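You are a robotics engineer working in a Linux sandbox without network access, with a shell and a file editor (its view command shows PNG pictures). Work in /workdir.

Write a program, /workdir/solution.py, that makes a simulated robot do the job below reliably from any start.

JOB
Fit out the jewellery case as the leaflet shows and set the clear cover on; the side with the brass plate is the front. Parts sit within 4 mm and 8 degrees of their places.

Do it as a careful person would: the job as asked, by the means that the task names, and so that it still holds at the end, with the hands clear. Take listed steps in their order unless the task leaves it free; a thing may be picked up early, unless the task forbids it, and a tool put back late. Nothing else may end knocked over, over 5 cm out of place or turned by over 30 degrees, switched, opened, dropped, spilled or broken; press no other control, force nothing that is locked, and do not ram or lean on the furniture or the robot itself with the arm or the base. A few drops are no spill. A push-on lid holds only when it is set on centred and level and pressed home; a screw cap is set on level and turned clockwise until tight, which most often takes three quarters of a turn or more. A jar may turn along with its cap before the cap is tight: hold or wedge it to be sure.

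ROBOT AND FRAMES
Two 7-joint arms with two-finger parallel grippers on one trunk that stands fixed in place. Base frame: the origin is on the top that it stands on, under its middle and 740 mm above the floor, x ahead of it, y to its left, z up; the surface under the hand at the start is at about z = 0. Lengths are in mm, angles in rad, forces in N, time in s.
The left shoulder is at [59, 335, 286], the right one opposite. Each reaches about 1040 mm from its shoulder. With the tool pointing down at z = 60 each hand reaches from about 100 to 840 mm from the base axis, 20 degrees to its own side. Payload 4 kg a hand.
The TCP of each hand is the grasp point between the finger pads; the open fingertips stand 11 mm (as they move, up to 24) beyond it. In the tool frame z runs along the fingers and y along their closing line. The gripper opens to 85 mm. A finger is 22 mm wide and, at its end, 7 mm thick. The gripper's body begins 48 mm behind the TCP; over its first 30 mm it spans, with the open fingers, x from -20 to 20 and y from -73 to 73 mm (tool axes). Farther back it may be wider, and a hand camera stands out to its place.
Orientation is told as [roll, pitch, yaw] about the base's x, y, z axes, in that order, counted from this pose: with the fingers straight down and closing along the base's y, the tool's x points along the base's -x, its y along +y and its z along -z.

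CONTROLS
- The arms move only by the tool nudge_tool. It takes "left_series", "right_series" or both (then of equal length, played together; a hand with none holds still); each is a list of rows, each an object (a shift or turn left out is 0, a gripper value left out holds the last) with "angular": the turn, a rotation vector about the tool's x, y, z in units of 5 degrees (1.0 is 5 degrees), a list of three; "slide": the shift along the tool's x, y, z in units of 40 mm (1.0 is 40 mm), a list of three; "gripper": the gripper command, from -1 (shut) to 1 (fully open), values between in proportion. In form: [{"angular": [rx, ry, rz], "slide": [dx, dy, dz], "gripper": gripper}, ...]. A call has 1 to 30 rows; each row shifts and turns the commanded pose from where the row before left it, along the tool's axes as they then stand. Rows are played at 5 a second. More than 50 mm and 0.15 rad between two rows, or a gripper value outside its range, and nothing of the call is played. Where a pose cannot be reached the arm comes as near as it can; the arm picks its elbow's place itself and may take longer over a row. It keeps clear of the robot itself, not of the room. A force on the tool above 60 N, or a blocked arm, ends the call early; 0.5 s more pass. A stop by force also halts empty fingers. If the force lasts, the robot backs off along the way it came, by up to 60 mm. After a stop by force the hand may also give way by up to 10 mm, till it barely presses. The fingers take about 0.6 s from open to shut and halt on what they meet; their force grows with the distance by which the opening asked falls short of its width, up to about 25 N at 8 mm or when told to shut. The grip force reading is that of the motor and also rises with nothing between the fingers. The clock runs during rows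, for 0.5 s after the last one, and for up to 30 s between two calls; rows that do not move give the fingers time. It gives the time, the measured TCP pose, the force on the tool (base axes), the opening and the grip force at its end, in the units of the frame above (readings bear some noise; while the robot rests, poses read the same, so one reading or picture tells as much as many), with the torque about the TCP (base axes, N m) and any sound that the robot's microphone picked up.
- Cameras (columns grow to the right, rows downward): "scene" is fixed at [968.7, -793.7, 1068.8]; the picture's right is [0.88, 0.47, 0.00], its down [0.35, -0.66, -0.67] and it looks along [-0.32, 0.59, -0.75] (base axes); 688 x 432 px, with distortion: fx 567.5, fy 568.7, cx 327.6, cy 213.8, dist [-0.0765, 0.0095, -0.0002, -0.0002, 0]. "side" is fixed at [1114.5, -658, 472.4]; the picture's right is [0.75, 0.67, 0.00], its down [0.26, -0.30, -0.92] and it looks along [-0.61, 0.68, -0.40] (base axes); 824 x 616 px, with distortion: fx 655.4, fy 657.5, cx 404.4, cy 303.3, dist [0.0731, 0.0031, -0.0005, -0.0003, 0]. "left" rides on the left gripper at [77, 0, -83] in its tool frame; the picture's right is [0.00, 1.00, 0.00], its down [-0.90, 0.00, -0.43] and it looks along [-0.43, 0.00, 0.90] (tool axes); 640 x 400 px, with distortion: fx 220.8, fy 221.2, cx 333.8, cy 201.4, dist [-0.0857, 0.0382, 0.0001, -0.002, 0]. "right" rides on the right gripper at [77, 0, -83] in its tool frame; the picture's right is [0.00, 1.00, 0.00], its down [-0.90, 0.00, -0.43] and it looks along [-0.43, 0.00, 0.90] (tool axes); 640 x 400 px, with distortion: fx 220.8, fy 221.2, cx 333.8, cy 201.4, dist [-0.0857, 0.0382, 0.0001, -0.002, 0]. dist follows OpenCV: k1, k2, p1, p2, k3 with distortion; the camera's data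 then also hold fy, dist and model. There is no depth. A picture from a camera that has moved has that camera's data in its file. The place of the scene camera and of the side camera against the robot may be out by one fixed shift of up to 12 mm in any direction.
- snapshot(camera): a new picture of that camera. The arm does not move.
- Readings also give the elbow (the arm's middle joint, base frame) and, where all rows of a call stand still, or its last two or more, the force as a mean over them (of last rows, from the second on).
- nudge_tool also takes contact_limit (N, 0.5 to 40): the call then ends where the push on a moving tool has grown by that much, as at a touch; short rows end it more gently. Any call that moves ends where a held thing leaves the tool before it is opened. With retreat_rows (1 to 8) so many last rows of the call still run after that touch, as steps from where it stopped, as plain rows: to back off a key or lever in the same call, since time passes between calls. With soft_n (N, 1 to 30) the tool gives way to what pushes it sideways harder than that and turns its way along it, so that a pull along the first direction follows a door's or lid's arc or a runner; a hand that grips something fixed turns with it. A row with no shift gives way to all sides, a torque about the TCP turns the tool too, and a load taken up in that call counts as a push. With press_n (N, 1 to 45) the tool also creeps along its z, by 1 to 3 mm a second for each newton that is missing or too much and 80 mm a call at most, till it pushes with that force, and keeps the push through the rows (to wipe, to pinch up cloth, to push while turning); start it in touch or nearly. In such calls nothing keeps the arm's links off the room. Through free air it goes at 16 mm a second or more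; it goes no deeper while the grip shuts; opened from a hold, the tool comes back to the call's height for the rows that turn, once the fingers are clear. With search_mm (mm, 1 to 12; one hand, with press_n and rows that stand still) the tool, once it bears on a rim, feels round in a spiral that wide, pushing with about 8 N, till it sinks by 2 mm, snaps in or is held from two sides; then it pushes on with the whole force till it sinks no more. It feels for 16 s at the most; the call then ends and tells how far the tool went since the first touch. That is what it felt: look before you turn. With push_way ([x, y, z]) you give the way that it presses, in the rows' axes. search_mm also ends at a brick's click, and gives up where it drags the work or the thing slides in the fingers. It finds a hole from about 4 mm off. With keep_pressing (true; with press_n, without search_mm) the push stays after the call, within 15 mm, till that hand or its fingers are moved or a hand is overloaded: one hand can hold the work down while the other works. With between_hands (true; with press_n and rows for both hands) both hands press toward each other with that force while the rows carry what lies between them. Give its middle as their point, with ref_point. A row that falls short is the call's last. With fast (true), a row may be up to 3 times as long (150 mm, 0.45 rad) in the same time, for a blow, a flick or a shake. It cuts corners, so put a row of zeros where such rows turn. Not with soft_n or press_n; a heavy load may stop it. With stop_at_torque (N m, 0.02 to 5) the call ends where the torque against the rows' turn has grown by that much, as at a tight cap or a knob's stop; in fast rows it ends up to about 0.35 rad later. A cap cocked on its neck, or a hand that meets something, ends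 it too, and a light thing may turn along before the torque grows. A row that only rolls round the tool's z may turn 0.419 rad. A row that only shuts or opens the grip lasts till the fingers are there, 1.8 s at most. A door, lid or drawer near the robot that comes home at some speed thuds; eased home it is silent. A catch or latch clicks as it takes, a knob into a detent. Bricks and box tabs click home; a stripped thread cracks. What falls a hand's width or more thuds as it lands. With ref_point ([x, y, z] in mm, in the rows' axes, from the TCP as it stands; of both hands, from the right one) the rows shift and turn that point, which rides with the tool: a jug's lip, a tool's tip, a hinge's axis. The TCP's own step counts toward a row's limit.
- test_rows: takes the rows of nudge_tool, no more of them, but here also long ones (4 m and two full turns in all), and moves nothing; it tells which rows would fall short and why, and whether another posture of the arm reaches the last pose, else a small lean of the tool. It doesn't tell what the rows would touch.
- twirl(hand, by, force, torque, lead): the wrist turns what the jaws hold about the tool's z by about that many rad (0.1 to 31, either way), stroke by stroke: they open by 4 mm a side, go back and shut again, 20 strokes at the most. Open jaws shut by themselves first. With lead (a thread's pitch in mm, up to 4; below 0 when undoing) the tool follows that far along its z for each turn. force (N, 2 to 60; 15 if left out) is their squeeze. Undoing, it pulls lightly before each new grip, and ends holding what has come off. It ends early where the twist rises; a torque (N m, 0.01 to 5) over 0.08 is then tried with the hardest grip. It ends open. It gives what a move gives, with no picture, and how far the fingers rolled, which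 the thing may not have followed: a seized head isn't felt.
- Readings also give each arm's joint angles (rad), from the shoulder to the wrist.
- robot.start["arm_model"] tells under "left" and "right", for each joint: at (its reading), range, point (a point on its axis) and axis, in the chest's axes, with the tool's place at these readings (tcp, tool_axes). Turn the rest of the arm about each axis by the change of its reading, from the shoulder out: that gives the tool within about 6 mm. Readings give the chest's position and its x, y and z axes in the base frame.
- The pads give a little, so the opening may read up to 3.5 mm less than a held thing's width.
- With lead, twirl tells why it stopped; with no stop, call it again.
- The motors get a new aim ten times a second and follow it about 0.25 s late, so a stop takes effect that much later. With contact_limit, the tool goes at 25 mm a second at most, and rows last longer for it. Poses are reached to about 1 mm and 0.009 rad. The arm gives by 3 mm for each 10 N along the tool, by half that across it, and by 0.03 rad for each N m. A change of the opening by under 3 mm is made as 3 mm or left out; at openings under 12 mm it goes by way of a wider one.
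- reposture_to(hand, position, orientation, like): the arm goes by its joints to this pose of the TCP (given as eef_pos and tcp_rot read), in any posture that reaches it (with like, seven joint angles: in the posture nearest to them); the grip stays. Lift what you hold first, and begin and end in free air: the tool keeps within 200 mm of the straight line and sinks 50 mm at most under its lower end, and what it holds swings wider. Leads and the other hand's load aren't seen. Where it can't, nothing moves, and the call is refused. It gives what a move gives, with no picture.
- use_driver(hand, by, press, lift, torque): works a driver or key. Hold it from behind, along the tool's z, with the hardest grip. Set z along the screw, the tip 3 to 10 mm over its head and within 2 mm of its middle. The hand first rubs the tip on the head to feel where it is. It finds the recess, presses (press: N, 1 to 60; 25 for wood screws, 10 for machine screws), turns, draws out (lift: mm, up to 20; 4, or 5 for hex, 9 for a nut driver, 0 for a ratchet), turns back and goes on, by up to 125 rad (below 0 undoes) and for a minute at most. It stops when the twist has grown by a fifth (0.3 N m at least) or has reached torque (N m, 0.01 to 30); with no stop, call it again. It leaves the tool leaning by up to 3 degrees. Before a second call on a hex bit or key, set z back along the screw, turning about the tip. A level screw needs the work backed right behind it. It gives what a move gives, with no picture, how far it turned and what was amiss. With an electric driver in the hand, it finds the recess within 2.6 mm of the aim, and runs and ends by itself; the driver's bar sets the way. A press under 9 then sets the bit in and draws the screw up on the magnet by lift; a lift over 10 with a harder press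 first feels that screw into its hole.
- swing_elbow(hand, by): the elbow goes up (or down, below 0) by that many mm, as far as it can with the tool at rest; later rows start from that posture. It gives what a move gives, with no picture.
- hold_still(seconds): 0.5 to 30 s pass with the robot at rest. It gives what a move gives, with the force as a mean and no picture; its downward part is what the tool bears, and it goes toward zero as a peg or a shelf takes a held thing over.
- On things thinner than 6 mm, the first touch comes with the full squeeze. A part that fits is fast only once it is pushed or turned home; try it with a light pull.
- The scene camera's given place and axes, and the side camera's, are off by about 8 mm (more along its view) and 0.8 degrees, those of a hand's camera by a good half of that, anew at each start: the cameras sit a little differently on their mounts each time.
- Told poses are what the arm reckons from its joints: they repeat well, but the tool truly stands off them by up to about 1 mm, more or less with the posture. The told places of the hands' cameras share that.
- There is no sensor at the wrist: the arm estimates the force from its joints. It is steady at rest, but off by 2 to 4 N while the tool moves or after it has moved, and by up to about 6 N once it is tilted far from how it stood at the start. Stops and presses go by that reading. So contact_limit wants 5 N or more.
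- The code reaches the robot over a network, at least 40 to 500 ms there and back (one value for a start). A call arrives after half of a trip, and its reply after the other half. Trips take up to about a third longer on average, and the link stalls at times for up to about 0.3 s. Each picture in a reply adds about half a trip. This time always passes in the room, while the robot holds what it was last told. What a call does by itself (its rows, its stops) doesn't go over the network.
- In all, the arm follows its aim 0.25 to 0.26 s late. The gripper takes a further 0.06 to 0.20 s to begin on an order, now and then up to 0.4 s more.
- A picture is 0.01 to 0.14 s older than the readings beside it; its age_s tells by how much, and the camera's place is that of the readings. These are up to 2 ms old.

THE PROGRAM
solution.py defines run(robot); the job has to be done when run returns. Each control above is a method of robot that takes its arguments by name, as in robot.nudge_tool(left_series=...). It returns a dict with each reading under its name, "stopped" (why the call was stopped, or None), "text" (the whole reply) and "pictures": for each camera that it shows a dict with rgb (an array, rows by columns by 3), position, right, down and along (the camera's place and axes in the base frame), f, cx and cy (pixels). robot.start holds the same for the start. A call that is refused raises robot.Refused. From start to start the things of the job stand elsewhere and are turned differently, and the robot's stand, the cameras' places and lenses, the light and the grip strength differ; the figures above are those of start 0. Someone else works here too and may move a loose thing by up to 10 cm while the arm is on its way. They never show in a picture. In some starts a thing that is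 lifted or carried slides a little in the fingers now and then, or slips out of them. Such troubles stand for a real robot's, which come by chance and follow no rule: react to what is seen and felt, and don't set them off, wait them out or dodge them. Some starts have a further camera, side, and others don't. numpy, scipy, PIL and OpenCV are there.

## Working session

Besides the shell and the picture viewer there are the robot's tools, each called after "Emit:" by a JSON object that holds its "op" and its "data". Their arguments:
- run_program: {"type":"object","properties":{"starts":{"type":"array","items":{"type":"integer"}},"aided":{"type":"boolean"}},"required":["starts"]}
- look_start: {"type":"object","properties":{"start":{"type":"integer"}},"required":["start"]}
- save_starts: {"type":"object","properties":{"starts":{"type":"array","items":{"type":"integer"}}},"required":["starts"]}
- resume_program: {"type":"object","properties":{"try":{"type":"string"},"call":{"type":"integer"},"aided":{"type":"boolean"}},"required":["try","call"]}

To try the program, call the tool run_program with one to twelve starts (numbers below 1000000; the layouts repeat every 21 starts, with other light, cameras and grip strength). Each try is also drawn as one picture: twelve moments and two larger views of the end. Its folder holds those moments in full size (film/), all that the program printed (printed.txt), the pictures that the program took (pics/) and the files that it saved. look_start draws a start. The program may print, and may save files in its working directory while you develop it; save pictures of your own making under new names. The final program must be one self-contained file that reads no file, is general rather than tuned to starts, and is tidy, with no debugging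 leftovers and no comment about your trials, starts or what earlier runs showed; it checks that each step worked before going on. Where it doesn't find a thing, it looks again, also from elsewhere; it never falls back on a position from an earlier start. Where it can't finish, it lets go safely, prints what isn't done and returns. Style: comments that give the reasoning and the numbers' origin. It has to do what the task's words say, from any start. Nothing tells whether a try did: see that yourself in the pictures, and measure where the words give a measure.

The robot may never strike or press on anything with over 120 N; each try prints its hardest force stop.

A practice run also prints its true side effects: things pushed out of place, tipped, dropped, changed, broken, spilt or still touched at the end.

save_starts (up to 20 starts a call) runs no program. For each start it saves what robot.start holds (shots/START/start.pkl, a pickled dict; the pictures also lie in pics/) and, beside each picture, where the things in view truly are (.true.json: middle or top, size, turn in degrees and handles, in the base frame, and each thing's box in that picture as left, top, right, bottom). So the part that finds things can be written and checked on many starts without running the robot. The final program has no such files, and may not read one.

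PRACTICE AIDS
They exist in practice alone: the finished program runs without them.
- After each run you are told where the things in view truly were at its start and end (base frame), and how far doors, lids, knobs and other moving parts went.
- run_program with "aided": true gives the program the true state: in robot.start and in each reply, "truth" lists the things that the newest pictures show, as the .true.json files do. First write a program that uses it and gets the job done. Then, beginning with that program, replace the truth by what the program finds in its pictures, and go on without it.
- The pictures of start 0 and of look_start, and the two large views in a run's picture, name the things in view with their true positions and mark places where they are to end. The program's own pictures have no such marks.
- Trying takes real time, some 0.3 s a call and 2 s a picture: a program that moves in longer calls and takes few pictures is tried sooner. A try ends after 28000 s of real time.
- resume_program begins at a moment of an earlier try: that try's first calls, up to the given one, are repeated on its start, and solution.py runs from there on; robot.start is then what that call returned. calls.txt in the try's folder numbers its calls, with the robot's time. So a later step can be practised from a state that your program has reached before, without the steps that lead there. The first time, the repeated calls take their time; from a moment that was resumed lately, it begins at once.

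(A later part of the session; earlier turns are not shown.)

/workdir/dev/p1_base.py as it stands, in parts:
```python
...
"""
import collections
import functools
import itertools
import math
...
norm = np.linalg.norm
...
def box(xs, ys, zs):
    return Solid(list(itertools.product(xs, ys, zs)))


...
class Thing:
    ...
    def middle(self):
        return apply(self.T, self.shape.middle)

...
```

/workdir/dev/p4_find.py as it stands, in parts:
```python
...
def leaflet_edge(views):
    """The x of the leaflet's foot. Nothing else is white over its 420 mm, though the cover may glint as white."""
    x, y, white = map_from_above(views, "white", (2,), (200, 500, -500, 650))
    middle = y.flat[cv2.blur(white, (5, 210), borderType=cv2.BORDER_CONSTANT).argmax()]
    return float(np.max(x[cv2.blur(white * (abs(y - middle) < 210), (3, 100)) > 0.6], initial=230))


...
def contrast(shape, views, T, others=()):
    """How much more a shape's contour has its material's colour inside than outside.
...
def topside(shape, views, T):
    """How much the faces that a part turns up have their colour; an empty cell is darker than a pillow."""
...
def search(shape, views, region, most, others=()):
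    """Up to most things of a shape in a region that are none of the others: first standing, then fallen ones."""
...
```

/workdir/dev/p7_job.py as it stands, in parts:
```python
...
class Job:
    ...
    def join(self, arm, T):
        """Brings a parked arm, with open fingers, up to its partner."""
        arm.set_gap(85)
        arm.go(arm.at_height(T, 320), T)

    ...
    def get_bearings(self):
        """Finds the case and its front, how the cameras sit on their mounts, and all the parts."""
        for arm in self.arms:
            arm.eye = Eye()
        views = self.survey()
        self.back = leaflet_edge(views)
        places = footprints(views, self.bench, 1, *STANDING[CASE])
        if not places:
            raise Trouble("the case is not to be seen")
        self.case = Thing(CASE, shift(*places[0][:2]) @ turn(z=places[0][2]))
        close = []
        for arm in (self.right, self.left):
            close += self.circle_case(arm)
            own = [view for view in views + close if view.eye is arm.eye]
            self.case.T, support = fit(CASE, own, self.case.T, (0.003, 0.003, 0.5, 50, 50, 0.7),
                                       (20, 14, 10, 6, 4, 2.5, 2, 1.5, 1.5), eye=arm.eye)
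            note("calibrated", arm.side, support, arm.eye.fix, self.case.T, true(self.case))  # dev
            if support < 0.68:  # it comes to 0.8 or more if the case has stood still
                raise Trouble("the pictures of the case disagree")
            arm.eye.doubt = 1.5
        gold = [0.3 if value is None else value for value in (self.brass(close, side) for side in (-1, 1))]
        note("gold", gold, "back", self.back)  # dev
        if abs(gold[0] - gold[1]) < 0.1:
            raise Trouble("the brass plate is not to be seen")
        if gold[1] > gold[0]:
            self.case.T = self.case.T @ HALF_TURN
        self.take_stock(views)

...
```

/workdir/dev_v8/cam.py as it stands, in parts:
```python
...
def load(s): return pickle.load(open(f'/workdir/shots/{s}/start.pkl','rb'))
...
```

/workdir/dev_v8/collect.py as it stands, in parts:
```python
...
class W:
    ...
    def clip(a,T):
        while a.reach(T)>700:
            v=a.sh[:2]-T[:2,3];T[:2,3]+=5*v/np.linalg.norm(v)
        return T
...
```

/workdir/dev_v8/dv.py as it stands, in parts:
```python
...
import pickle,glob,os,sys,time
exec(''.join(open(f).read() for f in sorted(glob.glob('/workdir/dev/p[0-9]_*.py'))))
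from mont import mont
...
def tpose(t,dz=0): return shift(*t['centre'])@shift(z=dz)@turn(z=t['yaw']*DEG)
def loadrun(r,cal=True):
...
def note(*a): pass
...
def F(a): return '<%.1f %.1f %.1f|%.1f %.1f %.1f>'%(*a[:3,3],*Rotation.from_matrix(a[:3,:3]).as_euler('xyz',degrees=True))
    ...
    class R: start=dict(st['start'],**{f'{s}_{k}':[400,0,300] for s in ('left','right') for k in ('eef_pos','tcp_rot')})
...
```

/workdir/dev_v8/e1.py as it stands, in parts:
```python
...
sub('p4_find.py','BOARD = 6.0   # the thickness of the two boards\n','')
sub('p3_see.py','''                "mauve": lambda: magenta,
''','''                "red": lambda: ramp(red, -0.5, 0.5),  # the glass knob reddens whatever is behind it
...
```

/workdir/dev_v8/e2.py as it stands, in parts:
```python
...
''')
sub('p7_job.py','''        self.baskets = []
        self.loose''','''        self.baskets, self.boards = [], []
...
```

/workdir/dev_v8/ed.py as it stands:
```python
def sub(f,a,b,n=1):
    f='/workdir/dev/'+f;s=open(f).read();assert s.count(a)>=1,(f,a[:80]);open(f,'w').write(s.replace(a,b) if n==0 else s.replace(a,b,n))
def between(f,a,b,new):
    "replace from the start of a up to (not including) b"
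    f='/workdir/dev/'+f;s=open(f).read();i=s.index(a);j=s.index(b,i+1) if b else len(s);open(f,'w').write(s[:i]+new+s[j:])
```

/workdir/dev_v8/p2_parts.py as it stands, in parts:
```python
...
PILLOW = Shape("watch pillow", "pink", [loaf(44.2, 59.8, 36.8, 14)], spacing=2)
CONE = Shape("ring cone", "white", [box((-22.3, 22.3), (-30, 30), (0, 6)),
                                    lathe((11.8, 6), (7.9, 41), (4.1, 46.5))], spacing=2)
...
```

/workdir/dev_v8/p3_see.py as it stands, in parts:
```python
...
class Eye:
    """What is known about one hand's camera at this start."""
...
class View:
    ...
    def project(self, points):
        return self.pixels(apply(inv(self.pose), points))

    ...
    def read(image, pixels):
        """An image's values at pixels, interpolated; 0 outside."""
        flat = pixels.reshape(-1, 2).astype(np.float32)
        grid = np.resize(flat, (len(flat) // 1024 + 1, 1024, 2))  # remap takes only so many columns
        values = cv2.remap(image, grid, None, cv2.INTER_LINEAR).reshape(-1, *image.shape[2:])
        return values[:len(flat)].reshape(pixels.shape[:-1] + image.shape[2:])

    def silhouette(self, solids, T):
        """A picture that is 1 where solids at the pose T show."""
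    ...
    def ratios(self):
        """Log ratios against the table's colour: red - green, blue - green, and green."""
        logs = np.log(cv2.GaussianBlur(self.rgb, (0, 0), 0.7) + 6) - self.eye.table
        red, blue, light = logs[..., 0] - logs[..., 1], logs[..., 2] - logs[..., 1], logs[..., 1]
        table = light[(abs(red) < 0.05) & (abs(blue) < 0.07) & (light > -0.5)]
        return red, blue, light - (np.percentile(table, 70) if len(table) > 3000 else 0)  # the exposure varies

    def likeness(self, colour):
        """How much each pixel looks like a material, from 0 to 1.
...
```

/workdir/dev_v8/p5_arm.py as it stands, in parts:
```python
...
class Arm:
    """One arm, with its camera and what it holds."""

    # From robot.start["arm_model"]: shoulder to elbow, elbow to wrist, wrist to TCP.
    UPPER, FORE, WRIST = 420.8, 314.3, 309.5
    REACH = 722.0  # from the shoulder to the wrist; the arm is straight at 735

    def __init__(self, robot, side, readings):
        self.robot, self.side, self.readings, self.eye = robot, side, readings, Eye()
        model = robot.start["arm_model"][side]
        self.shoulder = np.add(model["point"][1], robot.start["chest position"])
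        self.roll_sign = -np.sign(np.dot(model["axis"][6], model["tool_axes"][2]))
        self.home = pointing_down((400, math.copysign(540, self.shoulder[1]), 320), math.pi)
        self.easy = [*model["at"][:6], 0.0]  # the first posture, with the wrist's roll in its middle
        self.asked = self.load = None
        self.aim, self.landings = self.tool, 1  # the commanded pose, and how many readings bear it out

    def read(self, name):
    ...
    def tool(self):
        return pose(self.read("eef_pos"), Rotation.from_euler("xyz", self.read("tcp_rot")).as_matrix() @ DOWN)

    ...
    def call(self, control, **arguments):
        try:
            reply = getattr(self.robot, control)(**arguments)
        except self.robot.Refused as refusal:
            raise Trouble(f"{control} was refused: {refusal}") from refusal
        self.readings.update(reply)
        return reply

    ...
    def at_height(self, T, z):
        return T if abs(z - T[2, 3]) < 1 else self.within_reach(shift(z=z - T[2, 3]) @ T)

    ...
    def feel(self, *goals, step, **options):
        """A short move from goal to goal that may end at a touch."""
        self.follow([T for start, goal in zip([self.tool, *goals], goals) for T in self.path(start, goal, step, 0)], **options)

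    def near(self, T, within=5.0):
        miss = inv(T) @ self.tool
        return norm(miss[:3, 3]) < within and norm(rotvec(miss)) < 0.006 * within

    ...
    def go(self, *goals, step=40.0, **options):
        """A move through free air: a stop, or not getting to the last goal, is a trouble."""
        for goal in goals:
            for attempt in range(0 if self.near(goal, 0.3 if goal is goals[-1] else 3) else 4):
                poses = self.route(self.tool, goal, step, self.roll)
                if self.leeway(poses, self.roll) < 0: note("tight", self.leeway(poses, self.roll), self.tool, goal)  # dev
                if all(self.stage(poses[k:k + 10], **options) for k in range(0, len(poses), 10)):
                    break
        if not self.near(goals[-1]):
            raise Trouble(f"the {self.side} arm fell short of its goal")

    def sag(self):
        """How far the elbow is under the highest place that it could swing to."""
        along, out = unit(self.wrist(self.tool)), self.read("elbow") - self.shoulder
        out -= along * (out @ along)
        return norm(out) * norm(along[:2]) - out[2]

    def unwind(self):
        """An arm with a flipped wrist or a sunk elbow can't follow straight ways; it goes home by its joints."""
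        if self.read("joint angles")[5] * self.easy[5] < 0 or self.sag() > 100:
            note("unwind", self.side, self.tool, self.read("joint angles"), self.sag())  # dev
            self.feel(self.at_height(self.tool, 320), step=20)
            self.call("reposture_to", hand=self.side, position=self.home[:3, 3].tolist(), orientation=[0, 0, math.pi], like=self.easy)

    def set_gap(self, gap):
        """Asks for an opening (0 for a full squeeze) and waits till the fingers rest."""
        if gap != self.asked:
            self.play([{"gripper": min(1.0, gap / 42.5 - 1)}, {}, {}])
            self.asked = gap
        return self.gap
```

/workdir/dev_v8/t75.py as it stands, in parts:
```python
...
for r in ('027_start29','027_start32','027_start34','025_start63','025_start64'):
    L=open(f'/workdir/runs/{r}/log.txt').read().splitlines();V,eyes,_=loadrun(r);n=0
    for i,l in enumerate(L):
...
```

```bash
cd /workdir; awk '/==== 9/{f=1} f' runs/029_start109/log.txt | grep -vE "pic s|try |boards|  case |  plan|  miss" | cut -c1-200 | head -90
```

```text
526 1262s ==== 9 watch pillow
529 1272s not there <2.1 -1.7 -1.5|-0.5 0.0 -0.2> <402.1 -538.3 321.5|179.5 0.0 0.2> [-2.1  0.  -0.6] [-0.8  0.2 -0.3  1.6  0.1  1.4  0.5]
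540 1294s inspect watch pillow <552.5 329.1 24.4|-0.0 0.0 137.9> 0.89 was <552.6 329.7 24.4|0.0 -0.0 138.1> ERR(0 -1 -1|-0 tilt 0/0)
544 1304s gripped watch pillow 36.80 40.2 <552.7 328.7 44.3|179.9 0.2 47.6> [-0.5 -0.8  4.6]
545 1306s   in hand 0.61 moved <-0.5 -1.0 -0.0|-0.0 0.0 -0.7> ERR(1 -0 -1|0 tilt 0/0)
552 1331s STOP stopped in row 26 (left hand): the force on the tool changed by as much as was asked <502.6 67.4 58.8|179.8 0.2 3.3> 36.80 [-0.5  0.7  1.4] [349.  242.9 579. ]
552 1331s   inserted, short by -2.16 10.90 [0 0] [-0.5  0.7  1.4] 36.80
565 1354s   check 0.82 0.28 <-1.3 0.5 -0.0|-0.0 -0.0 0.3> ERR(1 -1 -0|-0 tilt 0/0)
565 1354s TROUBLE the watch pillow does not sit in its place 
595 1408s   find case [0.85 0.21 0.84 0.16 0.11] <-1.5 -1.1 -0.5|-0.1 0.1 0.1> ERR(-1 1 -0|-0 tilt 0/0)
605 1431s   check 0.86 0.41 <1.4 -0.1 0.0|0.0 -0.0 -0.2> ERR(1 -1 -1|-1 tilt 0/0)
605 1440s found cover <381.9 -283.7 5.3|0.0 0.1 90.0> ERR(-0 1 -1|-0 tilt 0/0)
605 1440s found watch pillow <450.4 348.7 24.4|0.0 -0.0 89.8> ERR(0 -0 -1|-0 tilt 0/0)
605 1440s found watch pillow <502.5 74.7 30.7|-0.0 -0.0 92.6> ERR(-1 1 -0|-1 tilt 0/0)
605 1440s ==== 9 watch pillow
615 1465s inspect watch pillow <503.5 73.2 30.7|0.0 -0.0 93.4> 0.08 was <502.5 74.7 30.7|-0.0 -0.0 92.6> ERR(1 -1 -0|-1 tilt 0/0)
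615 1469s   again <503.5 73.2 30.7|0.0 -0.0 93.4> 0.08 ERR(1 -1 -0|-1 tilt 0/0)
615 1469s TROUBLE the watch pillow is not where it was 
634 1513s not there <0.8 -2.6 1.8|0.1 -0.0 0.1> <428.2 160.7 319.2|-179.9 0.0 -0.1> [1.8 0.4 0.7] [ 0.3  0.2 -0.2  1.5  0.1  1.4 -0.5]
646 1538s   find case [0.81 0.81 0.23 0.20 0.24] <-1.2 -0.3 0.4|0.1 -0.0 0.2> ERR(-0 0 0|-0 tilt 0/0)
656 1563s   check 0.92 0.54 <1.5 0.0 0.0|0.0 0.0 -0.6> ERR(1 -1 -0|-1 tilt 0/0)
656 1573s found cover <381.2 -284.6 4.2|0.0 0.0 90.0> ERR(-1 0 -2|0 tilt 0/0)
656 1573s found watch pillow <450.4 348.9 24.4|0.0 -0.0 89.9> ERR(0 -0 -1|-0 tilt 0/0)
656 1573s ==== 10 watch pillow
667 1603s inspect watch pillow <450.3 348.6 24.4|-0.0 0.0 90.2> 0.61 was <450.4 348.9 24.4|0.0 -0.0 89.9> ERR(0 -0 -1|0 tilt 0/0)
667 1605s   again <450.3 348.6 24.4|-0.0 0.0 90.2> 0.61 ERR(0 -0 -1|0 tilt 0/0)
672 1617s gripped watch pillow 36.80 38.9 <454.2 348.8 43.8|-179.9 10.0 0.3> [-0.4 -0.7  1.8]
673 1619s   in hand 0.69 moved <0.9 -0.1 -0.0|-0.0 -0.0 0.1> ERR(0 0 -1|0 tilt 0/0)
680 1645s STOP stopped in row 26 (left hand): the force on the tool changed by as much as was asked <512.7 -26.7 60.0|-179.8 10.1 3.2> 36.80 [1.2 1.5 2.8] [358.  149.  522.1]
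680 1645s   inserted, short by -2.24 12.48 [0 0] [1.2 1.5 2.8] 36.80
693 1670s   check 0.81 0.37 <1.0 -0.9 -0.0|0.0 0.0 1.0> ERR(0 -1 -0|0 tilt 0/0)
693 1670s TROUBLE the watch pillow does not sit in its place 
723 1737s   find case [0.85 0.20 0.84 0.15 0.10] <-1.9 -1.0 -0.2|0.0 0.1 0.0> ERR(-1 1 -0|0 tilt 0/0)
735 1766s   check 0.87 0.71 <-2.0 0.9 0.0|0.0 -0.0 0.6> ERR(-1 2 -0|-0 tilt 0/0)
735 1772s found cover <382.1 -283.7 5.2|0.1 0.1 90.0> ERR(0 1 -1|0 tilt 0/0)
735 1772s ==== 11 cover
746 1800s inspect cover <381.3 -284.6 5.8|0.1 0.0 90.1> 0.94 was <382.1 -283.7 5.2|0.1 0.1 90.0> ERR(-1 0 -0|0 tilt 0/0)
746 1801s   turned <381.4 -284.6 5.7|0.1 -0.0 90.1> 0.95 ERR(-1 0 -0|0 tilt 0/0)
750 1810s gripped cover 22.10 41.5 <381.5 -284.1 92.6|180.0 0.1 0.1> [-1.9  0.4  0.6]
751 1812s   in hand 0.77 moved <0.4 -0.5 -0.0|0.0 -0.0 -0.0> ERR(-0 1 -0|0 tilt 0/0)
759 1839s STOP stopped in row 17 (right hand): the force on the tool changed by as much as was asked <475.3 -5.2 125.5|180.0 0.0 3.2> 21.80 [-0.5 -1.3 -3.4] [ 335.  -239.8  591.1]
759 1839s   inserted, short by 25.79 0.00 [0 0] [-0.5 -1.3 -3.4] 21.80
761 1845s STOP stopped in row 9 (right hand): the force on the tool changed by as much as was asked <477.0 -5.0 125.8|179.9 -0.1 3.1> 21.80 [-2.5  0.4 -2.8] [ 335.1 -238.1  591. ]
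761 1845s   inserted, short by 26.09 0.00 [0 1] [-2.5  0.4 -2.8] 21.80
763 1853s STOP stopped in row 10 (right hand): the force on the tool changed by as much as was asked <475.4 -7.1 125.5|-179.9 0.0 3.1> 21.80 [ 0.   0.5 -2.4] [ 334.  -240.   592.1]
763 1853s   inserted, short by 25.79 0.00 [1 0] [ 0.   0.5 -2.4] 21.80
765 1860s STOP stopped in row 10 (right hand): the force on the tool changed by as much as was asked <474.5 -2.0 125.5|-179.9 0.0 3.2> 21.80 [-2.7  0.7 -1.4] [ 333.  -236.   592.1]
765 1860s   inserted, short by 25.79 0.00 [-1 0] [-2.7  0.7 -1.4] 21.80
767 1868s STOP stopped in row 10 (right hand): the force on the tool changed by as much as was asked <472.3 -5.2 125.5|179.9 0.4 3.2> 21.80 [-1.5 -1.8 -2. ] [ 332.9 -237.   591.9]
767 1868s   inserted, short by 25.79 0.00 [0 -1] [-1.5 -1.8 -2. ] 21.80
769 1876s STOP stopped in row 10 (right hand): the force on the tool changed by as much as was asked <476.7 -7.6 125.3|180.0 0.1 3.1> 21.80 [-0.3 -1.3 -2.4] [ 333.1 -237.9  593. ]
769 1876s   inserted, short by 25.59 0.00 [1 1] [-0.3 -1.3 -2.4] 21.80
771 1884s STOP stopped in row 9 (right hand): the force on the tool changed by as much as was asked <476.9 -2.9 127.9|179.9 0.2 3.4> 21.80 [-2.7 -0.3 -1.5] [ 333.  -234.   592.1]
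771 1884s   inserted, short by 28.19 0.00 [-1 1] [-2.7 -0.3 -1.5] 21.80
773 1890s STOP stopped in row 11 (right hand): the force on the tool changed by as much as was asked <472.8 -7.3 125.4|-179.9 -0.4 3.3> 21.80 [-0.5 -0.1 -2.1] [ 329.  -237.8  596. ]
773 1890s   inserted, short by 25.69 0.00 [1 -1] [-0.5 -0.1 -2.1] 21.80
775 1898s STOP stopped in row 10 (right hand): the force on the tool changed by as much as was asked <472.3 -2.4 125.4|180.0 0.0 3.3> 21.80 [ 0.1 -0.4 -1.7] [ 330.  -233.1  594.1]
775 1898s   inserted, short by 25.69 0.00 [-1 -1] [ 0.1 -0.4 -1.7] 21.80
778 1904s TROUBLE the cover did not go in 
783 1916s STOP stopped in row 14 (right hand): the force on the tool changed by as much as was asked <380.5 -283.4 93.7|-179.9 0.1 -0.0> 21.80 [-2.2 -1.3 -1.4] [ 235.1 -377.2  666. ]
813 1972s   find case [0.85 0.19 0.84 0.13 0.12] <-0.2 -0.3 -0.7|0.0 0.0 0.0> ERR(-1 1 -0|0 tilt 0/0)
813 1977s found cover <381.0 -282.7 5.2|0.1 0.0 96.4> ERR(0 0 -1|0 tilt 0/0)
813 1977s ==== 11 cover
824 2002s inspect cover <380.6 -282.8 5.9|0.1 0.0 96.6> 0.94 was <381.0 -282.7 5.2|0.1 0.0 96.4> ERR(-0 0 -0|1 tilt 0/0)
824 2003s   turned <380.6 -282.8 5.9|0.1 0.0 96.6> 0.94 ERR(-0 0 -0|1 tilt 0/0)
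828 2012s gripped cover 22.10 42.2 <380.2 -283.8 91.6|180.0 0.0 6.7> [ 0.7 -0.3 -0.3]
829 2014s   in hand 0.71 moved <0.4 0.2 -0.0|0.0 -0.0 -0.2> ERR(-1 2 -0|0 tilt 0/0)
838 2041s STOP stopped in row 2 (right hand): the force on the tool changed by as much as was asked <473.4 -5.7 97.6|180.0 -0.1 3.6> 22.10 [-2.1 -2.2 -0.2] [ 343.1 -233.   580.9]
838 2041s   inserted, short by -0.39 0.00 [0 0] [-2.1 -2.2 -0.2] 22.10
851 2062s   check 0.86 <-1.5 0.2 -0.9|-0.0 -0.0 0.1> ERR(-1 0 -1|0 tilt 0/0)
854 2071s end
```

```bash
cd /workdir; grep -vE "pic s|try |boards|found" runs/029_start114/log.txt | sed -n 1,75p | cut -c1-190 | grep -E "====|not there|tight|elbow|unwind|gripped|STOP" ; tail -8 runs/029_start114/log.txt | cut -c1-200; python3 - <<'E'
import pickle
st=pickle.load(open('/workdir/runs/029_start114/ck.pkl','rb'));s=list(st.values())[0]['start']['arm_model']
for side in s:
    print(side)
    for k in ('at','range','point','axis'): print(k,s[side][k])
E
sed -n 225,240p runs/029_start114/calls.txt; ls runs/029_start114/ runs/029_start114/pics | head -30
```

```text
0 0s tight -0.11 <404.4 363.5 329.5|179.9 0.1 -179.9> <404.4 363.5 320.0|179.9 0.1 -179.9>
65 133s elbow 112.23 <560.5 209.3 129.3|179.9 0.0 -123.6> [ 2.7 -1.   1.9  1.5  1.   1.3  1.2]
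82 208s ==== 0 long divider
96 241s gripped long divider 4.10 38.9 <445.0 490.5 34.8|179.9 -0.3 89.9> [-1.3  0.4  1.8]
107 273s STOP stopped in row 22 (left hand): the force on the tool changed by as much as was asked <586.3 207.9 40.8|180.0 -0.3 -1.7> 4.10 [-1.   0.4  2. ] [416.9 440.2 479.9]
120 289s ==== 1 short divider
126 304s elbow 100.32 <534.5 544.3 95.4|-179.7 0.1 -0.2> [ 2.1 -1.   2.   1.6  1.   1.2 -0.3]
135 327s gripped short divider 4.10 38.7 <574.9 429.6 42.3|179.7 -0.2 -0.1> [-1.1  1.4  1. ]
144 356s STOP stopped in row 30 (left hand): the force on the tool changed by as much as was asked <561.2 227.5 47.9|-180.0 -0.1 -91.6> 4.10 [-0.5  0.4  1.5] [390.9 433.1 523.9]
157 373s ==== 2 short divider
171 395s gripped short divider 4.10 39.4 <573.8 379.1 41.5|180.0 0.0 -0.5> [-1.5  1.8  1.6]
180 419s STOP stopped in row 30 (left hand): the force on the tool changed by as much as was asked <612.1 227.9 47.5|179.9 0.1 -91.6> 4.10 [-0.2 -1.   1.5] [416.  438.1 483.1]
193 439s ==== 3 short divider
209 477s gripped short divider 4.10 38.5 <574.0 478.6 41.7|179.9 0.1 -0.3> [-1.6  1.8  0.6]
218 503s STOP stopped in row 29 (left hand): the force on the tool changed by as much as was asked <510.1 229.9 47.7|-180.0 0.1 -91.6> 4.10 [-0.8 -0.6  2.2] [381.  462.1 524.1]
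232 522s ==== 4 ring roll
590 1323s not there <4.0 -176.5 -0.9|-0.4 0.0 -0.6> <515.4 38.3 98.7|179.6 0.0 55.1> [-1.2  0.9  0.1] [ 3.1 -1.3  1.7  1.5  1.3  1.5 -2.3]
591 1324s elbow 172.71 <517.8 37.1 98.8|179.7 0.0 55.1> [ 3.1 -1.3  1.7  1.5  1.3  1.5 -2.3]
592 1325s not there <4.5 -173.8 -1.2|-0.4 0.0 -0.6> <517.9 37.1 99.0|179.6 0.0 55.1> [-1.3  1.3 -0.8] [ 3.1 -1.3  1.7  1.5  1.3  1.5 -2.3]
593 1326s elbow 176.99 <519.5 37.9 99.1|179.3 0.3 55.5> [ 3.1 -1.3  1.6  1.5  1.3  1.5 -2.3]
594 1327s not there <6.0 -172.9 -1.4|-0.7 -0.3 -1.0> <519.5 37.9 99.2|179.3 0.3 55.5> [-1.2  0.   0.4] [ 3.1 -1.3  1.7  1.5  1.3  1.5 -2.3]
594 1327s TROUBLE the left arm fell short of its goal 
594 1327s unwind left <519.5 37.9 99.2|179.3 0.3 55.5> [ 3.1 -1.3  1.7  1.5  1.3  1.5 -2.3] 172.21
596 1337s end
left
at [1.98566, -0.74281, 1.23587, 1.71775, 0.69988, 1.68267, 2.37784]
range [[-3.05433, 3.05433], [-2.19911, 2.19911], [-3.05433, 3.05433], [0.03491, 2.53073], [-3.05433, 3.05433], [-2.04204, 2.04204], [-3.05433, 3.05433]]
point [[60.0, 330.0, -128.3], [64.9, 327.8, 0.0], [128.1, 455.5, 155.0], [181.8, 582.5, 314.0], [327.8, 436.2, 341.4], [403.8, 363.4, 353.3], [403.9, 363.4, 185.8]]
axis [[0.0, 0.0, -1.0], [0.9152, -0.403, 0.0], [0.2726, 0.619, 0.7365], [0.5812, 0.5041, -0.6388], [0.7186, -0.6864, 0.112], [0.6906, 0.7233, 0.0017], [0.0014, 0.001, -1.0]]
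right
at [0.76096, 0.30962, -0.01309, 1.35542, 0.00384, 1.47637, 2.36736]
range [[-3.05433, 3.05433], [-2.19911, 2.19911], [-3.05433, 3.05433], [0.03491, 2.53073], [-3.05433, 3.05433], [-2.04204, 2.04204], [-3.05433, 3.05433]]
point [[60.0, -330.0, -128.3], [63.7, -333.9, 0.0], [114.5, -294.3, 200.4], [156.5, -245.5, 400.8], [300.4, -96.0, 381.2], [375.7, -22.1, 371.3], [375.6, -22.0, 203.8]]
axis [[0.0, 0.0, 1.0], [-0.6897, 0.7241, 0.0], [-0.2206, -0.2101, -0.9525], [-0.6986, 0.7155, 0.004], [-0.712, -0.6958, 0.0941], [-0.6989, 0.7152, 0.0002], [0.0001, -0.0003, 1.0]]
225 322.1 s snapshot
226 323.5 s nudge_tool
227 324.3 s nudge_tool
228 324.4 s snapshot
229 325.2 s nudge_tool
230 327.8 s nudge_tool
231 329.3 s nudge_tool
232 329.4 s snapshot
233 333.4 s nudge_tool
234 335.8 s nudge_tool
235 336.6 s nudge_tool
236 336.7 s snapshot
237 337.7 s nudge_tool
238 338.6 s swing_elbow
239 339.4 s nudge_tool
240 340.3 s swing_elbow
runs/029_start114/:
calls.txt
ck.pkl
data.pkl
film
film.png
log.txt
pics
printed.txt
s001.jpg
s002.jpg
s003.jpg
s004.jpg
s005.jpg
s006.jpg
s007.jpg
s008.jpg
s009.jpg
s010.jpg
s011.jpg
s012.jpg
s013.jpg
s014.jpg
s015.jpg
s016.jpg
s017.jpg
s018.jpg
s019.jpg
s020.jpg
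s021.jpg
```

```bash
cd /workdir; python3 - <<'E'
import pickle,glob,numpy as np
np.set_printoptions(suppress=True,precision=2,linewidth=200)
rows={}
for f in glob.glob('shots/*/start.pkl'):
    s=pickle.load(open(f,'rb'));rows[int(f.split('/')[1])]=s['arm_model']
for f in glob.glob('runs/*/ck.pkl'):
    try: rows[int(f.split('start')[1].split('/')[0])]=list(pickle.load(open(f,'rb')).values())[0]['start']['arm_model']
    except Exception as e: pass
print(len(rows))
for k in sorted(rows):
    for side in ('left','right'):
        a=np.array(rows[k][side]['at'])
        if abs(a[0])>1.0 or a[1]<0 or abs(a[2])>1.3 or a[5]<0 or abs(a[4])>1: print(k,k%21,side,a,np.array(rows[k][side]['tcp']))
E
```

```text
65
13 13 left [ 2.06 -0.6   1.19  1.77  0.56  1.62  2.23] [364.4 280.2  57.3]
18 18 right [-0.8   0.63 -1.51  1.57  0.63  1.54  2.42] [ 452.9 -301.1   28.1]
21 0 right [-0.62  0.62 -1.36  1.5   0.6   1.51  2.4 ] [ 477.  -260.5   21.1]
27 6 right [-0.76  0.64 -1.49  1.57  0.64  1.52  2.4 ] [ 459.2 -291.2   19.6]
33 12 left [-0.92  0.46 -1.41  1.53  0.45  1.54  2.65] [435.5 325.1  63.2]
60 18 right [-0.65  0.61 -1.39  1.51  0.6   1.52  2.41] [ 472.3 -268.1   25.3]
63 0 left [-0.6   0.48 -1.45  1.54  0.47  1.54  2.29] [411.7 205.   60. ]
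69 6 right [-0.61  0.64 -1.36  1.52  0.62  1.49  2.38] [ 478.6 -258.1   11.9]
105 0 left [-0.65  0.47 -1.49  1.55  0.47  1.55  2.3 ] [406.3 214.2  63.9]
110 5 left [ 0.65  0.55  1.31  1.6  -0.54  1.41 -2.43] [483.8 400.1  -7.5]
114 9 left [ 1.99 -0.74  1.24  1.72  0.7   1.68  2.38] [404.1 363.6  43.8]
```

```bash
cd /workdir; grep -E "^(565|605|615|656|693|735) .*pic" runs/029_start109/log.txt | tr '\n' ';'; cd dev; cat > t83.py <<'E'
from dv import *
V,_,_=loadrun('029_start109');import re
L=open('/workdir/runs/029_start109/log.txt').read().splitlines()
ks=[int(l.split()[-1]) for l in L if re.match(r'(565|615|693) .*pic',l)]
ims=[]
for n,k in enumerate(ks):
    v=V[k];c=np.array([503,73,49.] if n<6 else [511,-27,49.]);q=v.project(c);red,blue,light=v.ratios
    x0=int(np.clip(q[0]-100,0,440));y0=int(np.clip(q[1]-75,0,250));i,j=int(q[1]),int(q[0])
    print(k,F(v.tool),[round(float(np.median(a[i-3:i+4,j-3:j+4])),2) for a in (red,blue,light)],v.rgb[i,j],v.eye.table)
    im=v.rgb[y0:y0+150,x0:x0+200,::-1].astype(np.uint8)
    l=cv2.cvtColor((255*v.likeness('light pink')[y0:y0+150,x0:x0+200]).astype(np.uint8),cv2.COLOR_GRAY2BGR)
    ims.append(np.vstack([im,l]))
cv2.imwrite('/workdir/v/p109.png',np.vstack([np.hstack(ims[:6]),np.hstack([cv2.resize(V[k].rgb[...,::-1].astype(np.uint8),(400,250)) for k in ks[:3]])]))
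E
python3 t83.py
```

```text
565 1354s     pic s104 view 131;565 1354s     pic s105 view 132;565 1354s     pic s106 view 133;605 1431s     pic s107 view 142;605 1431s     pic s108 view 143;605 1431s     pic s109 view 144;615 1469s     pic s110 view 145;615 1469s     pic s111 view 146;615 1469s     pic s112 view 147;656 1563s     pic s113 view 156;656 1563s     pic s114 view 157;656 1563s     pic s115 view 158;693 1670s     pic s122 view 165;693 1670s     pic s123 view 166;693 1670s     pic s124 view 167;735 1766s     pic s125 view 176;735 1766s     pic s126 view 177;735 1766s     pic s127 view 178;131 <502.6 69.3 105.0|-179.9 -0.2 3.2> [0.24, 0.34, -0.79] [146.  95.  95.] [5.53 5.36 5.02]
132 <451.1 181.7 105.0|-179.9 -0.2 3.3> [-0.07, 0.34, 0.1] [255. 229. 230.] [5.53 5.36 5.02]
133 <465.1 -48.1 105.5|-179.9 0.0 3.4> [0.01, 0.34, 0.02] [255. 214. 215.] [5.53 5.36 5.02]
145 <503.4 74.6 105.5|180.0 0.0 2.3> [0.25, 0.33, -0.77] [147.  96.  95.] [5.53 5.36 5.02]
146 <452.8 186.5 105.3|179.9 -0.1 2.7> [-0.05, 0.34, 0.08] [254. 226. 227.] [5.53 5.36 5.02]
147 <463.0 -42.7 105.0|179.9 -0.1 2.8> [0.01, 0.34, 0.01] [255. 213. 214.] [5.53 5.36 5.02]
165 <513.8 -27.7 105.2|179.6 0.0 3.8> [0.24, 0.32, -0.8] [140.  90.  89.] [5.53 5.36 5.02]
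166 <476.1 -145.2 105.1|180.0 -0.2 3.9> [0.04, 0.34, -0.03] [255. 208. 209.] [5.53 5.36 5.02]
167 <460.9 83.9 105.6|180.0 -0.2 3.9> [-0.05, 0.34, 0.06] [254. 224. 225.] [5.53 5.36 5.02]
```

View /workdir/v/p109.png

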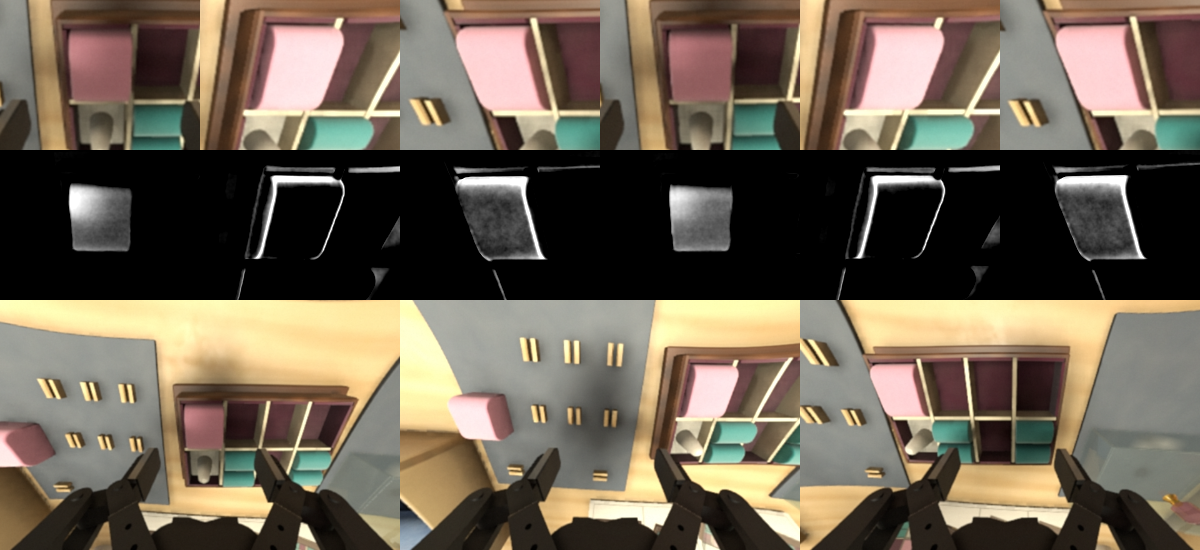

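```bash
cd /workdir/dev; cat > t84.py <<'E'
from dv import *
rows=[]
for r in sorted(glob.glob('/workdir/runs/02[4-9]_*')):
    r=r.split('/')[-1];V,eyes,_=loadrun(r);d=pickle.load(open(f'/workdir/runs/{r}/data.pkl','rb'))['pics']
    if len(V)<20: continue
    tot=np.zeros(4);ex=[]
    for k in list(range(8))+list(range(len(V)-24,len(V),2)):
        v=V[k];red,blue,light=v.ratios;s=cv2.GaussianBlur(v.rgb,(0,0),.7);R,G=s[...,0],s[...,1]
        m=np.zeros(R.shape,np.float32)
        for t in d[k]['truth'] or []:
            if t['name']=='watch pillow': m=np.maximum(m,v.silhouette([box((-26,26),(-34,34),(-22,22))],tpose(t)))
        fl=(R>247)&(G<245)&(blue>.28)&(red<.1)
        tot+=[(fl*m).sum(),(fl*(1-m)).sum(),((R>247)*m).sum(),((R>247)&(G>=245)&(m>0)).sum()]
    if tot.max()>300: print(r,tot.astype(int),[np.exp(e.table).round() for e in eyes.values()],flush=True)
E
python3 t84.py
```

```text
024_start27 [14357   105 21789  1485] [array([215., 176., 123.], dtype=float32), array([192., 165., 120.], dtype=float32)]Traceback (most recent call last):
  File "/workdir/dev/t84.py", line 4, in <module>
    r=r.split('/')[-1];V,eyes,_=loadrun(r);d=pickle.load(open(f'/workdir/runs/{r}/data.pkl','rb'))['pics']
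                                ~~~~~~~^^^
  File "/workdir/dev/dv.py", line 9, in loadrun
    d=pickle.load(open(f'/workdir/runs/{r}/data.pkl','rb'));eyes={'left':Eye(),'right':Eye()};V=[]
                  ~~~~^^^^^^^^^^^^^^^^^^^^^^^^^^^^^^^^^^^^
FileNotFoundError: [Errno 2] No such file or directory: '/workdir/runs/024_start28/data.pkl'
```

```bash
cd /workdir/dev; sed -i "s#glob.glob('/workdir/runs/02\[4-9\]_\*')#[f[:-9] for f in glob.glob('/workdir/runs/02[4-9]_*/data.pkl')]#" t84.py; python3 t84.py | sed 's/, dtype=float32//g;s/array//g'; df -h /workdir | tail -1
```

```text
024_start27 [14357   105 21789  1485] [([215., 176., 123.]), ([192., 165., 120.])]
024_start3 [  3 391 267  20] [([201., 181., 141.]), ([243., 214., 166.])]
024_start59 [ 225  616 7212    2] [([208., 177., 127.]), ([237., 196., 136.])]
024_start60 [3403    6 3926    0] [([220., 182., 130.]), ([215., 180., 131.])]
025_start28 [  1  11 333 332] [([176., 152., 111.]), ([168., 147., 107.])]
025_start67 [ 123    0 2785    0] [([217., 188., 145.]), ([222., 191., 148.])]
025_start69 [ 119  117 4388   39] [([223., 195., 146.]), ([186., 165., 121.])]
025_start72 [   0 1264    6    0] [([186., 153., 108.]), ([181., 150., 105.])]
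025_start76 [  78   76 1523 1440] [([133., 112.,  81.]), ([166., 143., 104.])]
025_start83 [2415 1408 5422    0] [([224., 188., 138.]), ([222., 194., 148.])]
026_start11 [  2  72 370   0] [([211., 193., 153.]), ([198., 173., 134.])]
026_start14 [   1  150 3349    0] [([200., 171., 124.]), ([212., 177., 124.])]
026_start17 [  0 744 134   0] [([182., 150., 107.]), ([172., 155., 109.])]
026_start24 [  334   622 16398   170] [([193., 157., 112.]), ([186., 159., 109.])]
026_start8 [1468   95 9295    3] [([161., 142., 104.]), ([189., 165., 122.])]
027_start25 [   0  344 2121    9] [([214., 180., 130.]), ([194., 165., 122.])]
027_start31 [ 527 1756 8322 2660] [([212., 179., 135.]), ([218., 189., 142.])]
027_start32 [ 414  135 3591    0] [([227., 189., 128.]), ([221., 187., 135.])]
027_start35 [ 6991    41 11249    95] [([231., 197., 146.]), ([208., 179., 138.])]
027_start36 [  11   21 1336   14] [([197., 160., 114.]), ([177., 154., 112.])]
027_start37 [   1  946 1090    0] [([203., 179., 141.]), ([211., 186., 146.])]
028_start32 [2606  236 7801   26] [([227., 190., 128.]), ([221., 186., 134.])]
028_start37 [  67  579 2931   32] [([203., 178., 141.]), ([212., 188., 147.])]
028_start39 [   0    0 1637    0] [([231., 206., 151.]), ([223., 192., 145.])]
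028_start63 [  1 124 363   0] [([189., 174., 134.]), ([184., 160., 120.])]
029_start107 [ 508  319 1167    1] [([190., 170., 127.]), ([198., 170., 127.])]
029_start108 [ 3216    26 25657   742] [([221., 188., 135.]), ([208., 172., 120.])]
029_start109 [ 5427     0 10119   347] [([251., 212., 152.]), ([214., 183., 137.])]
029_start110 [ 5386   948 18213    72] [([195., 153., 103.]), ([204., 177., 125.])]
029_start111 [  0 343   0   0] [([171., 146., 106.]), ([171., 143., 106.])]
029_start114 [   0    0 1116    0] [([203., 181., 143.]), ([188., 167., 133.])]
/dev/vda        252G   22G   60G  27% /
```

```bash
cd /workdir/dev; cp -r /workdir/dev /workdir/dev_v8b; python3 - <<'E'
from ed import *
sub('p3_see.py','''        logs = np.log(cv2.GaussianBlur(self.rgb, (0, 0), 0.7) + 6) - self.eye.table
        red, blue, light = logs[..., 0] - logs[..., 1], logs[..., 2] - logs[..., 1], logs[..., 1]
''','''        rgb = cv2.GaussianBlur(self.rgb, (0, 0), 0.7)
        logs = np.log(rgb + 6) - self.eye.table
        red, blue, light = logs[..., 0] - logs[..., 1], logs[..., 2] - logs[..., 1], logs[..., 1]
        # In bright light a pillow's red is cut off at 255; nothing else that bright has as much blue.
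        red[(rgb[..., 0] > 247) & (rgb[..., 1] < 245) & (blue > 0.28)] = 0.18
''')
sub('p5_arm.py','''    REACH = 722.0  # from the shoulder to the wrist; the arm is straight at 735
''','''    REACH = 722.0  # from the shoulder to the wrist; the arm is straight at 735
    EASY = [-0.6, 0.2, 0.0, 1.6, 0.0, 1.4, 0.0]  # joint angles with the elbow up and every roll near its middle
''')
sub('p5_arm.py','''        self.easy = [*model["at"][:6], 0.0]  # the first posture, with the wrist's roll in its middle
        self.asked = self.load = None
''','''        self.asked = self.load = None
        self.stuck = False
''')
sub('p5_arm.py','''        if not self.near(goals[-1]):
            raise''','''        if not self.near(goals[-1]):
            self.stuck = True
            raise''')
between('p5_arm.py','    def unwind(self):','    def set_gap','''    def unwind(self):
        """An arm with a flipped shoulder or wrist or a sunk elbow can't follow straight ways; it goes home by its joints."""
        if self.stuck or abs(self.read("joint angles") - self.EASY)[:6].max() > 2 or self.sag() > 100:
            note("unwind", self.side, self.tool, self.read("joint angles"), self.sag())  # dev
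            self.stuck = False
            self.feel(self.at_height(self.tool, 370), step=20)  # on the way it may sink by 50 mm
            with contextlib.suppress(Trouble):  # refused, it carries on as it is
                self.call("reposture_to", hand=self.side, position=[*self.home[:2, 3], 370],
                          orientation=[0, 0, math.pi], like=self.EASY)
            note("  unwound", self.tool, self.read("joint angles"), self.sag())  # dev

''')
sub('p1_base.py','import collections\n','import collections\nimport contextlib\n')
sub('p7_job.py','''        for arm in self.arms:
            arm.eye = Eye()
''','''        for arm in self.arms:
            arm.eye = Eye()
            arm.unwind()
''')
E
cat > t85.py <<'E'
import sys,re
exec(open('/workdir/dev/dv.py').read().replace('/workdir/dev/p[0-9]',f'/workdir/{sys.argv[1]}/p[0-9]'))
for r in ('029_start109','029_start110','029_start108','024_start27','027_start35','024_start60','025_start83','028_start32'):
    V,_,_=loadrun(r);d=pickle.load(open(f'/workdir/runs/{r}/data.pkl','rb'))['pics'];L=open(f'/workdir/runs/{r}/log.txt').read().splitlines()
    step=0;out=[]
    for i,l in enumerate(L):
        if '====' in l: step=int(l.split()[3])
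        if (step in(9,10) and '  check' in l) or 'inspect watch' in l:
            ks=[int(x.split()[-1]) for x in L[i:i+6] if 'pic s' in x][:3];vs=[V[k] for k in ks]
            t=min((t for t in d[ks[-1]]['truth'] if t['name']=='watch pillow'),key=lambda t:norm(np.array(t['centre'])-np.mean([v.tool[:3,3] for v in vs],0)))
            T=tpose(t,-.4);out.append('%s %.2f/%.2f'%('c' if 'check' in l else 'i',topside(PILLOW,vs,T),contrast(PILLOW,vs,T)))
    back=leaflet_edge(V[:8]);reg=(back,back+395,-560,700);res=[]
    for sh,n in ((PILLOW,2),(CONE,1)): res+=[tuple(t.middle.round().astype(int).tolist()) for t in search(sh,V[:8],reg,n)]
    print(r,back,' '.join(out),res,flush=True)
E
(python3 t85.py dev > /tmp/a8.txt &  python3 t85.py dev_v8b > /tmp/a7.txt; wait); paste -d'\n' /tmp/a7.txt /tmp/a8.txt
```

```text
029_start109 262.0 i 0.75/0.75 c 0.27/0.26 c 0.40/0.36 i 0.29/0.28 c 0.53/0.38 i 0.50/0.70 c 0.37/0.25 c 0.69/0.51 [(553, 331, 24), (451, 349, 24), (494, -284, 29)]
029_start109 262.0 i 0.83/0.78 c 0.74/0.44 c 0.79/0.51 i 0.75/0.44 c 0.85/0.52 i 0.77/0.81 c 0.76/0.38 c 0.69/0.51 [(553, 331, 24), (451, 349, 24), (494, -284, 29)]
029_start110 374.0 i 0.74/0.77 c 0.73/0.29 i 0.66/0.73 i 0.72/0.73 c 0.63/0.29 [(678, 552, 24), (530, 553, 24), (595, -85, 29)]
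029_start110 374.0 i 0.74/0.77 c 0.73/0.30 i 0.67/0.73 i 0.76/0.73 c 0.73/0.30 [(678, 552, 24), (530, 553, 24), (595, -85, 29)]
029_start108 378.0 i 0.82/0.81 c 0.85/0.49 i 0.85/0.85 c 0.86/0.48 [(631, 533, 24), (551, 550, 24), (595, -86, 29)]
029_start108 378.0 i 0.82/0.81 c 0.86/0.50 i 0.85/0.86 c 0.86/0.48 [(631, 533, 24), (551, 550, 24), (595, -86, 29)]
024_start27 316.0 i 0.79/0.73 c 0.93/0.46 i 0.85/0.64 c 0.88/0.41 [(575, 298, 24), (661, 352, 20), (546, -335, 29)]
024_start27 316.0 i 0.79/0.73 c 0.93/0.46 i 0.85/0.64 c 0.88/0.41 [(575, 298, 24), (661, 352, 20), (546, -335, 29)]
027_start35 266.0 i 0.82/0.80 i 0.85/0.48 c 0.87/0.40 i 0.73/0.76 c 0.87/0.39 [(584, 346, 24), (396, 334, 24), (494, -284, 29)]
027_start35 266.0 i 0.82/0.80 i 0.85/0.48 c 0.87/0.40 i 0.73/0.76 c 0.87/0.39 [(584, 346, 24), (396, 334, 24), (494, -284, 29)]
024_start60 260.0 i 0.87/0.78 c 0.93/0.41 i 0.73/0.73 c 0.93/0.39 [(401, 285, 24), (549, 300, 24), (527, -392, 29)]
024_start60 260.0 i 0.87/0.78 c 0.93/0.41 i 0.73/0.73 c 0.93/0.39 [(401, 285, 24), (549, 300, 24), (527, -392, 29)]
025_start83 270.0  [(469, 332, 24), (614, 393, 22), (504, -277, 29)]
025_start83 270.0  [(469, 332, 24), (614, 393, 22), (504, -277, 29)]
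028_start32 266.0 i 0.85/0.65 c 0.86/0.30 i 0.83/0.66 c 0.83/0.32 [(403, 341, 24), (509, 355, 24), (504, -273, 29)]
028_start32 266.0 i 0.85/0.65 c 0.87/0.31 i 0.84/0.66 c 0.84/0.32 [(403, 341, 24), (509, 355, 24), (504, -273, 29)]
```

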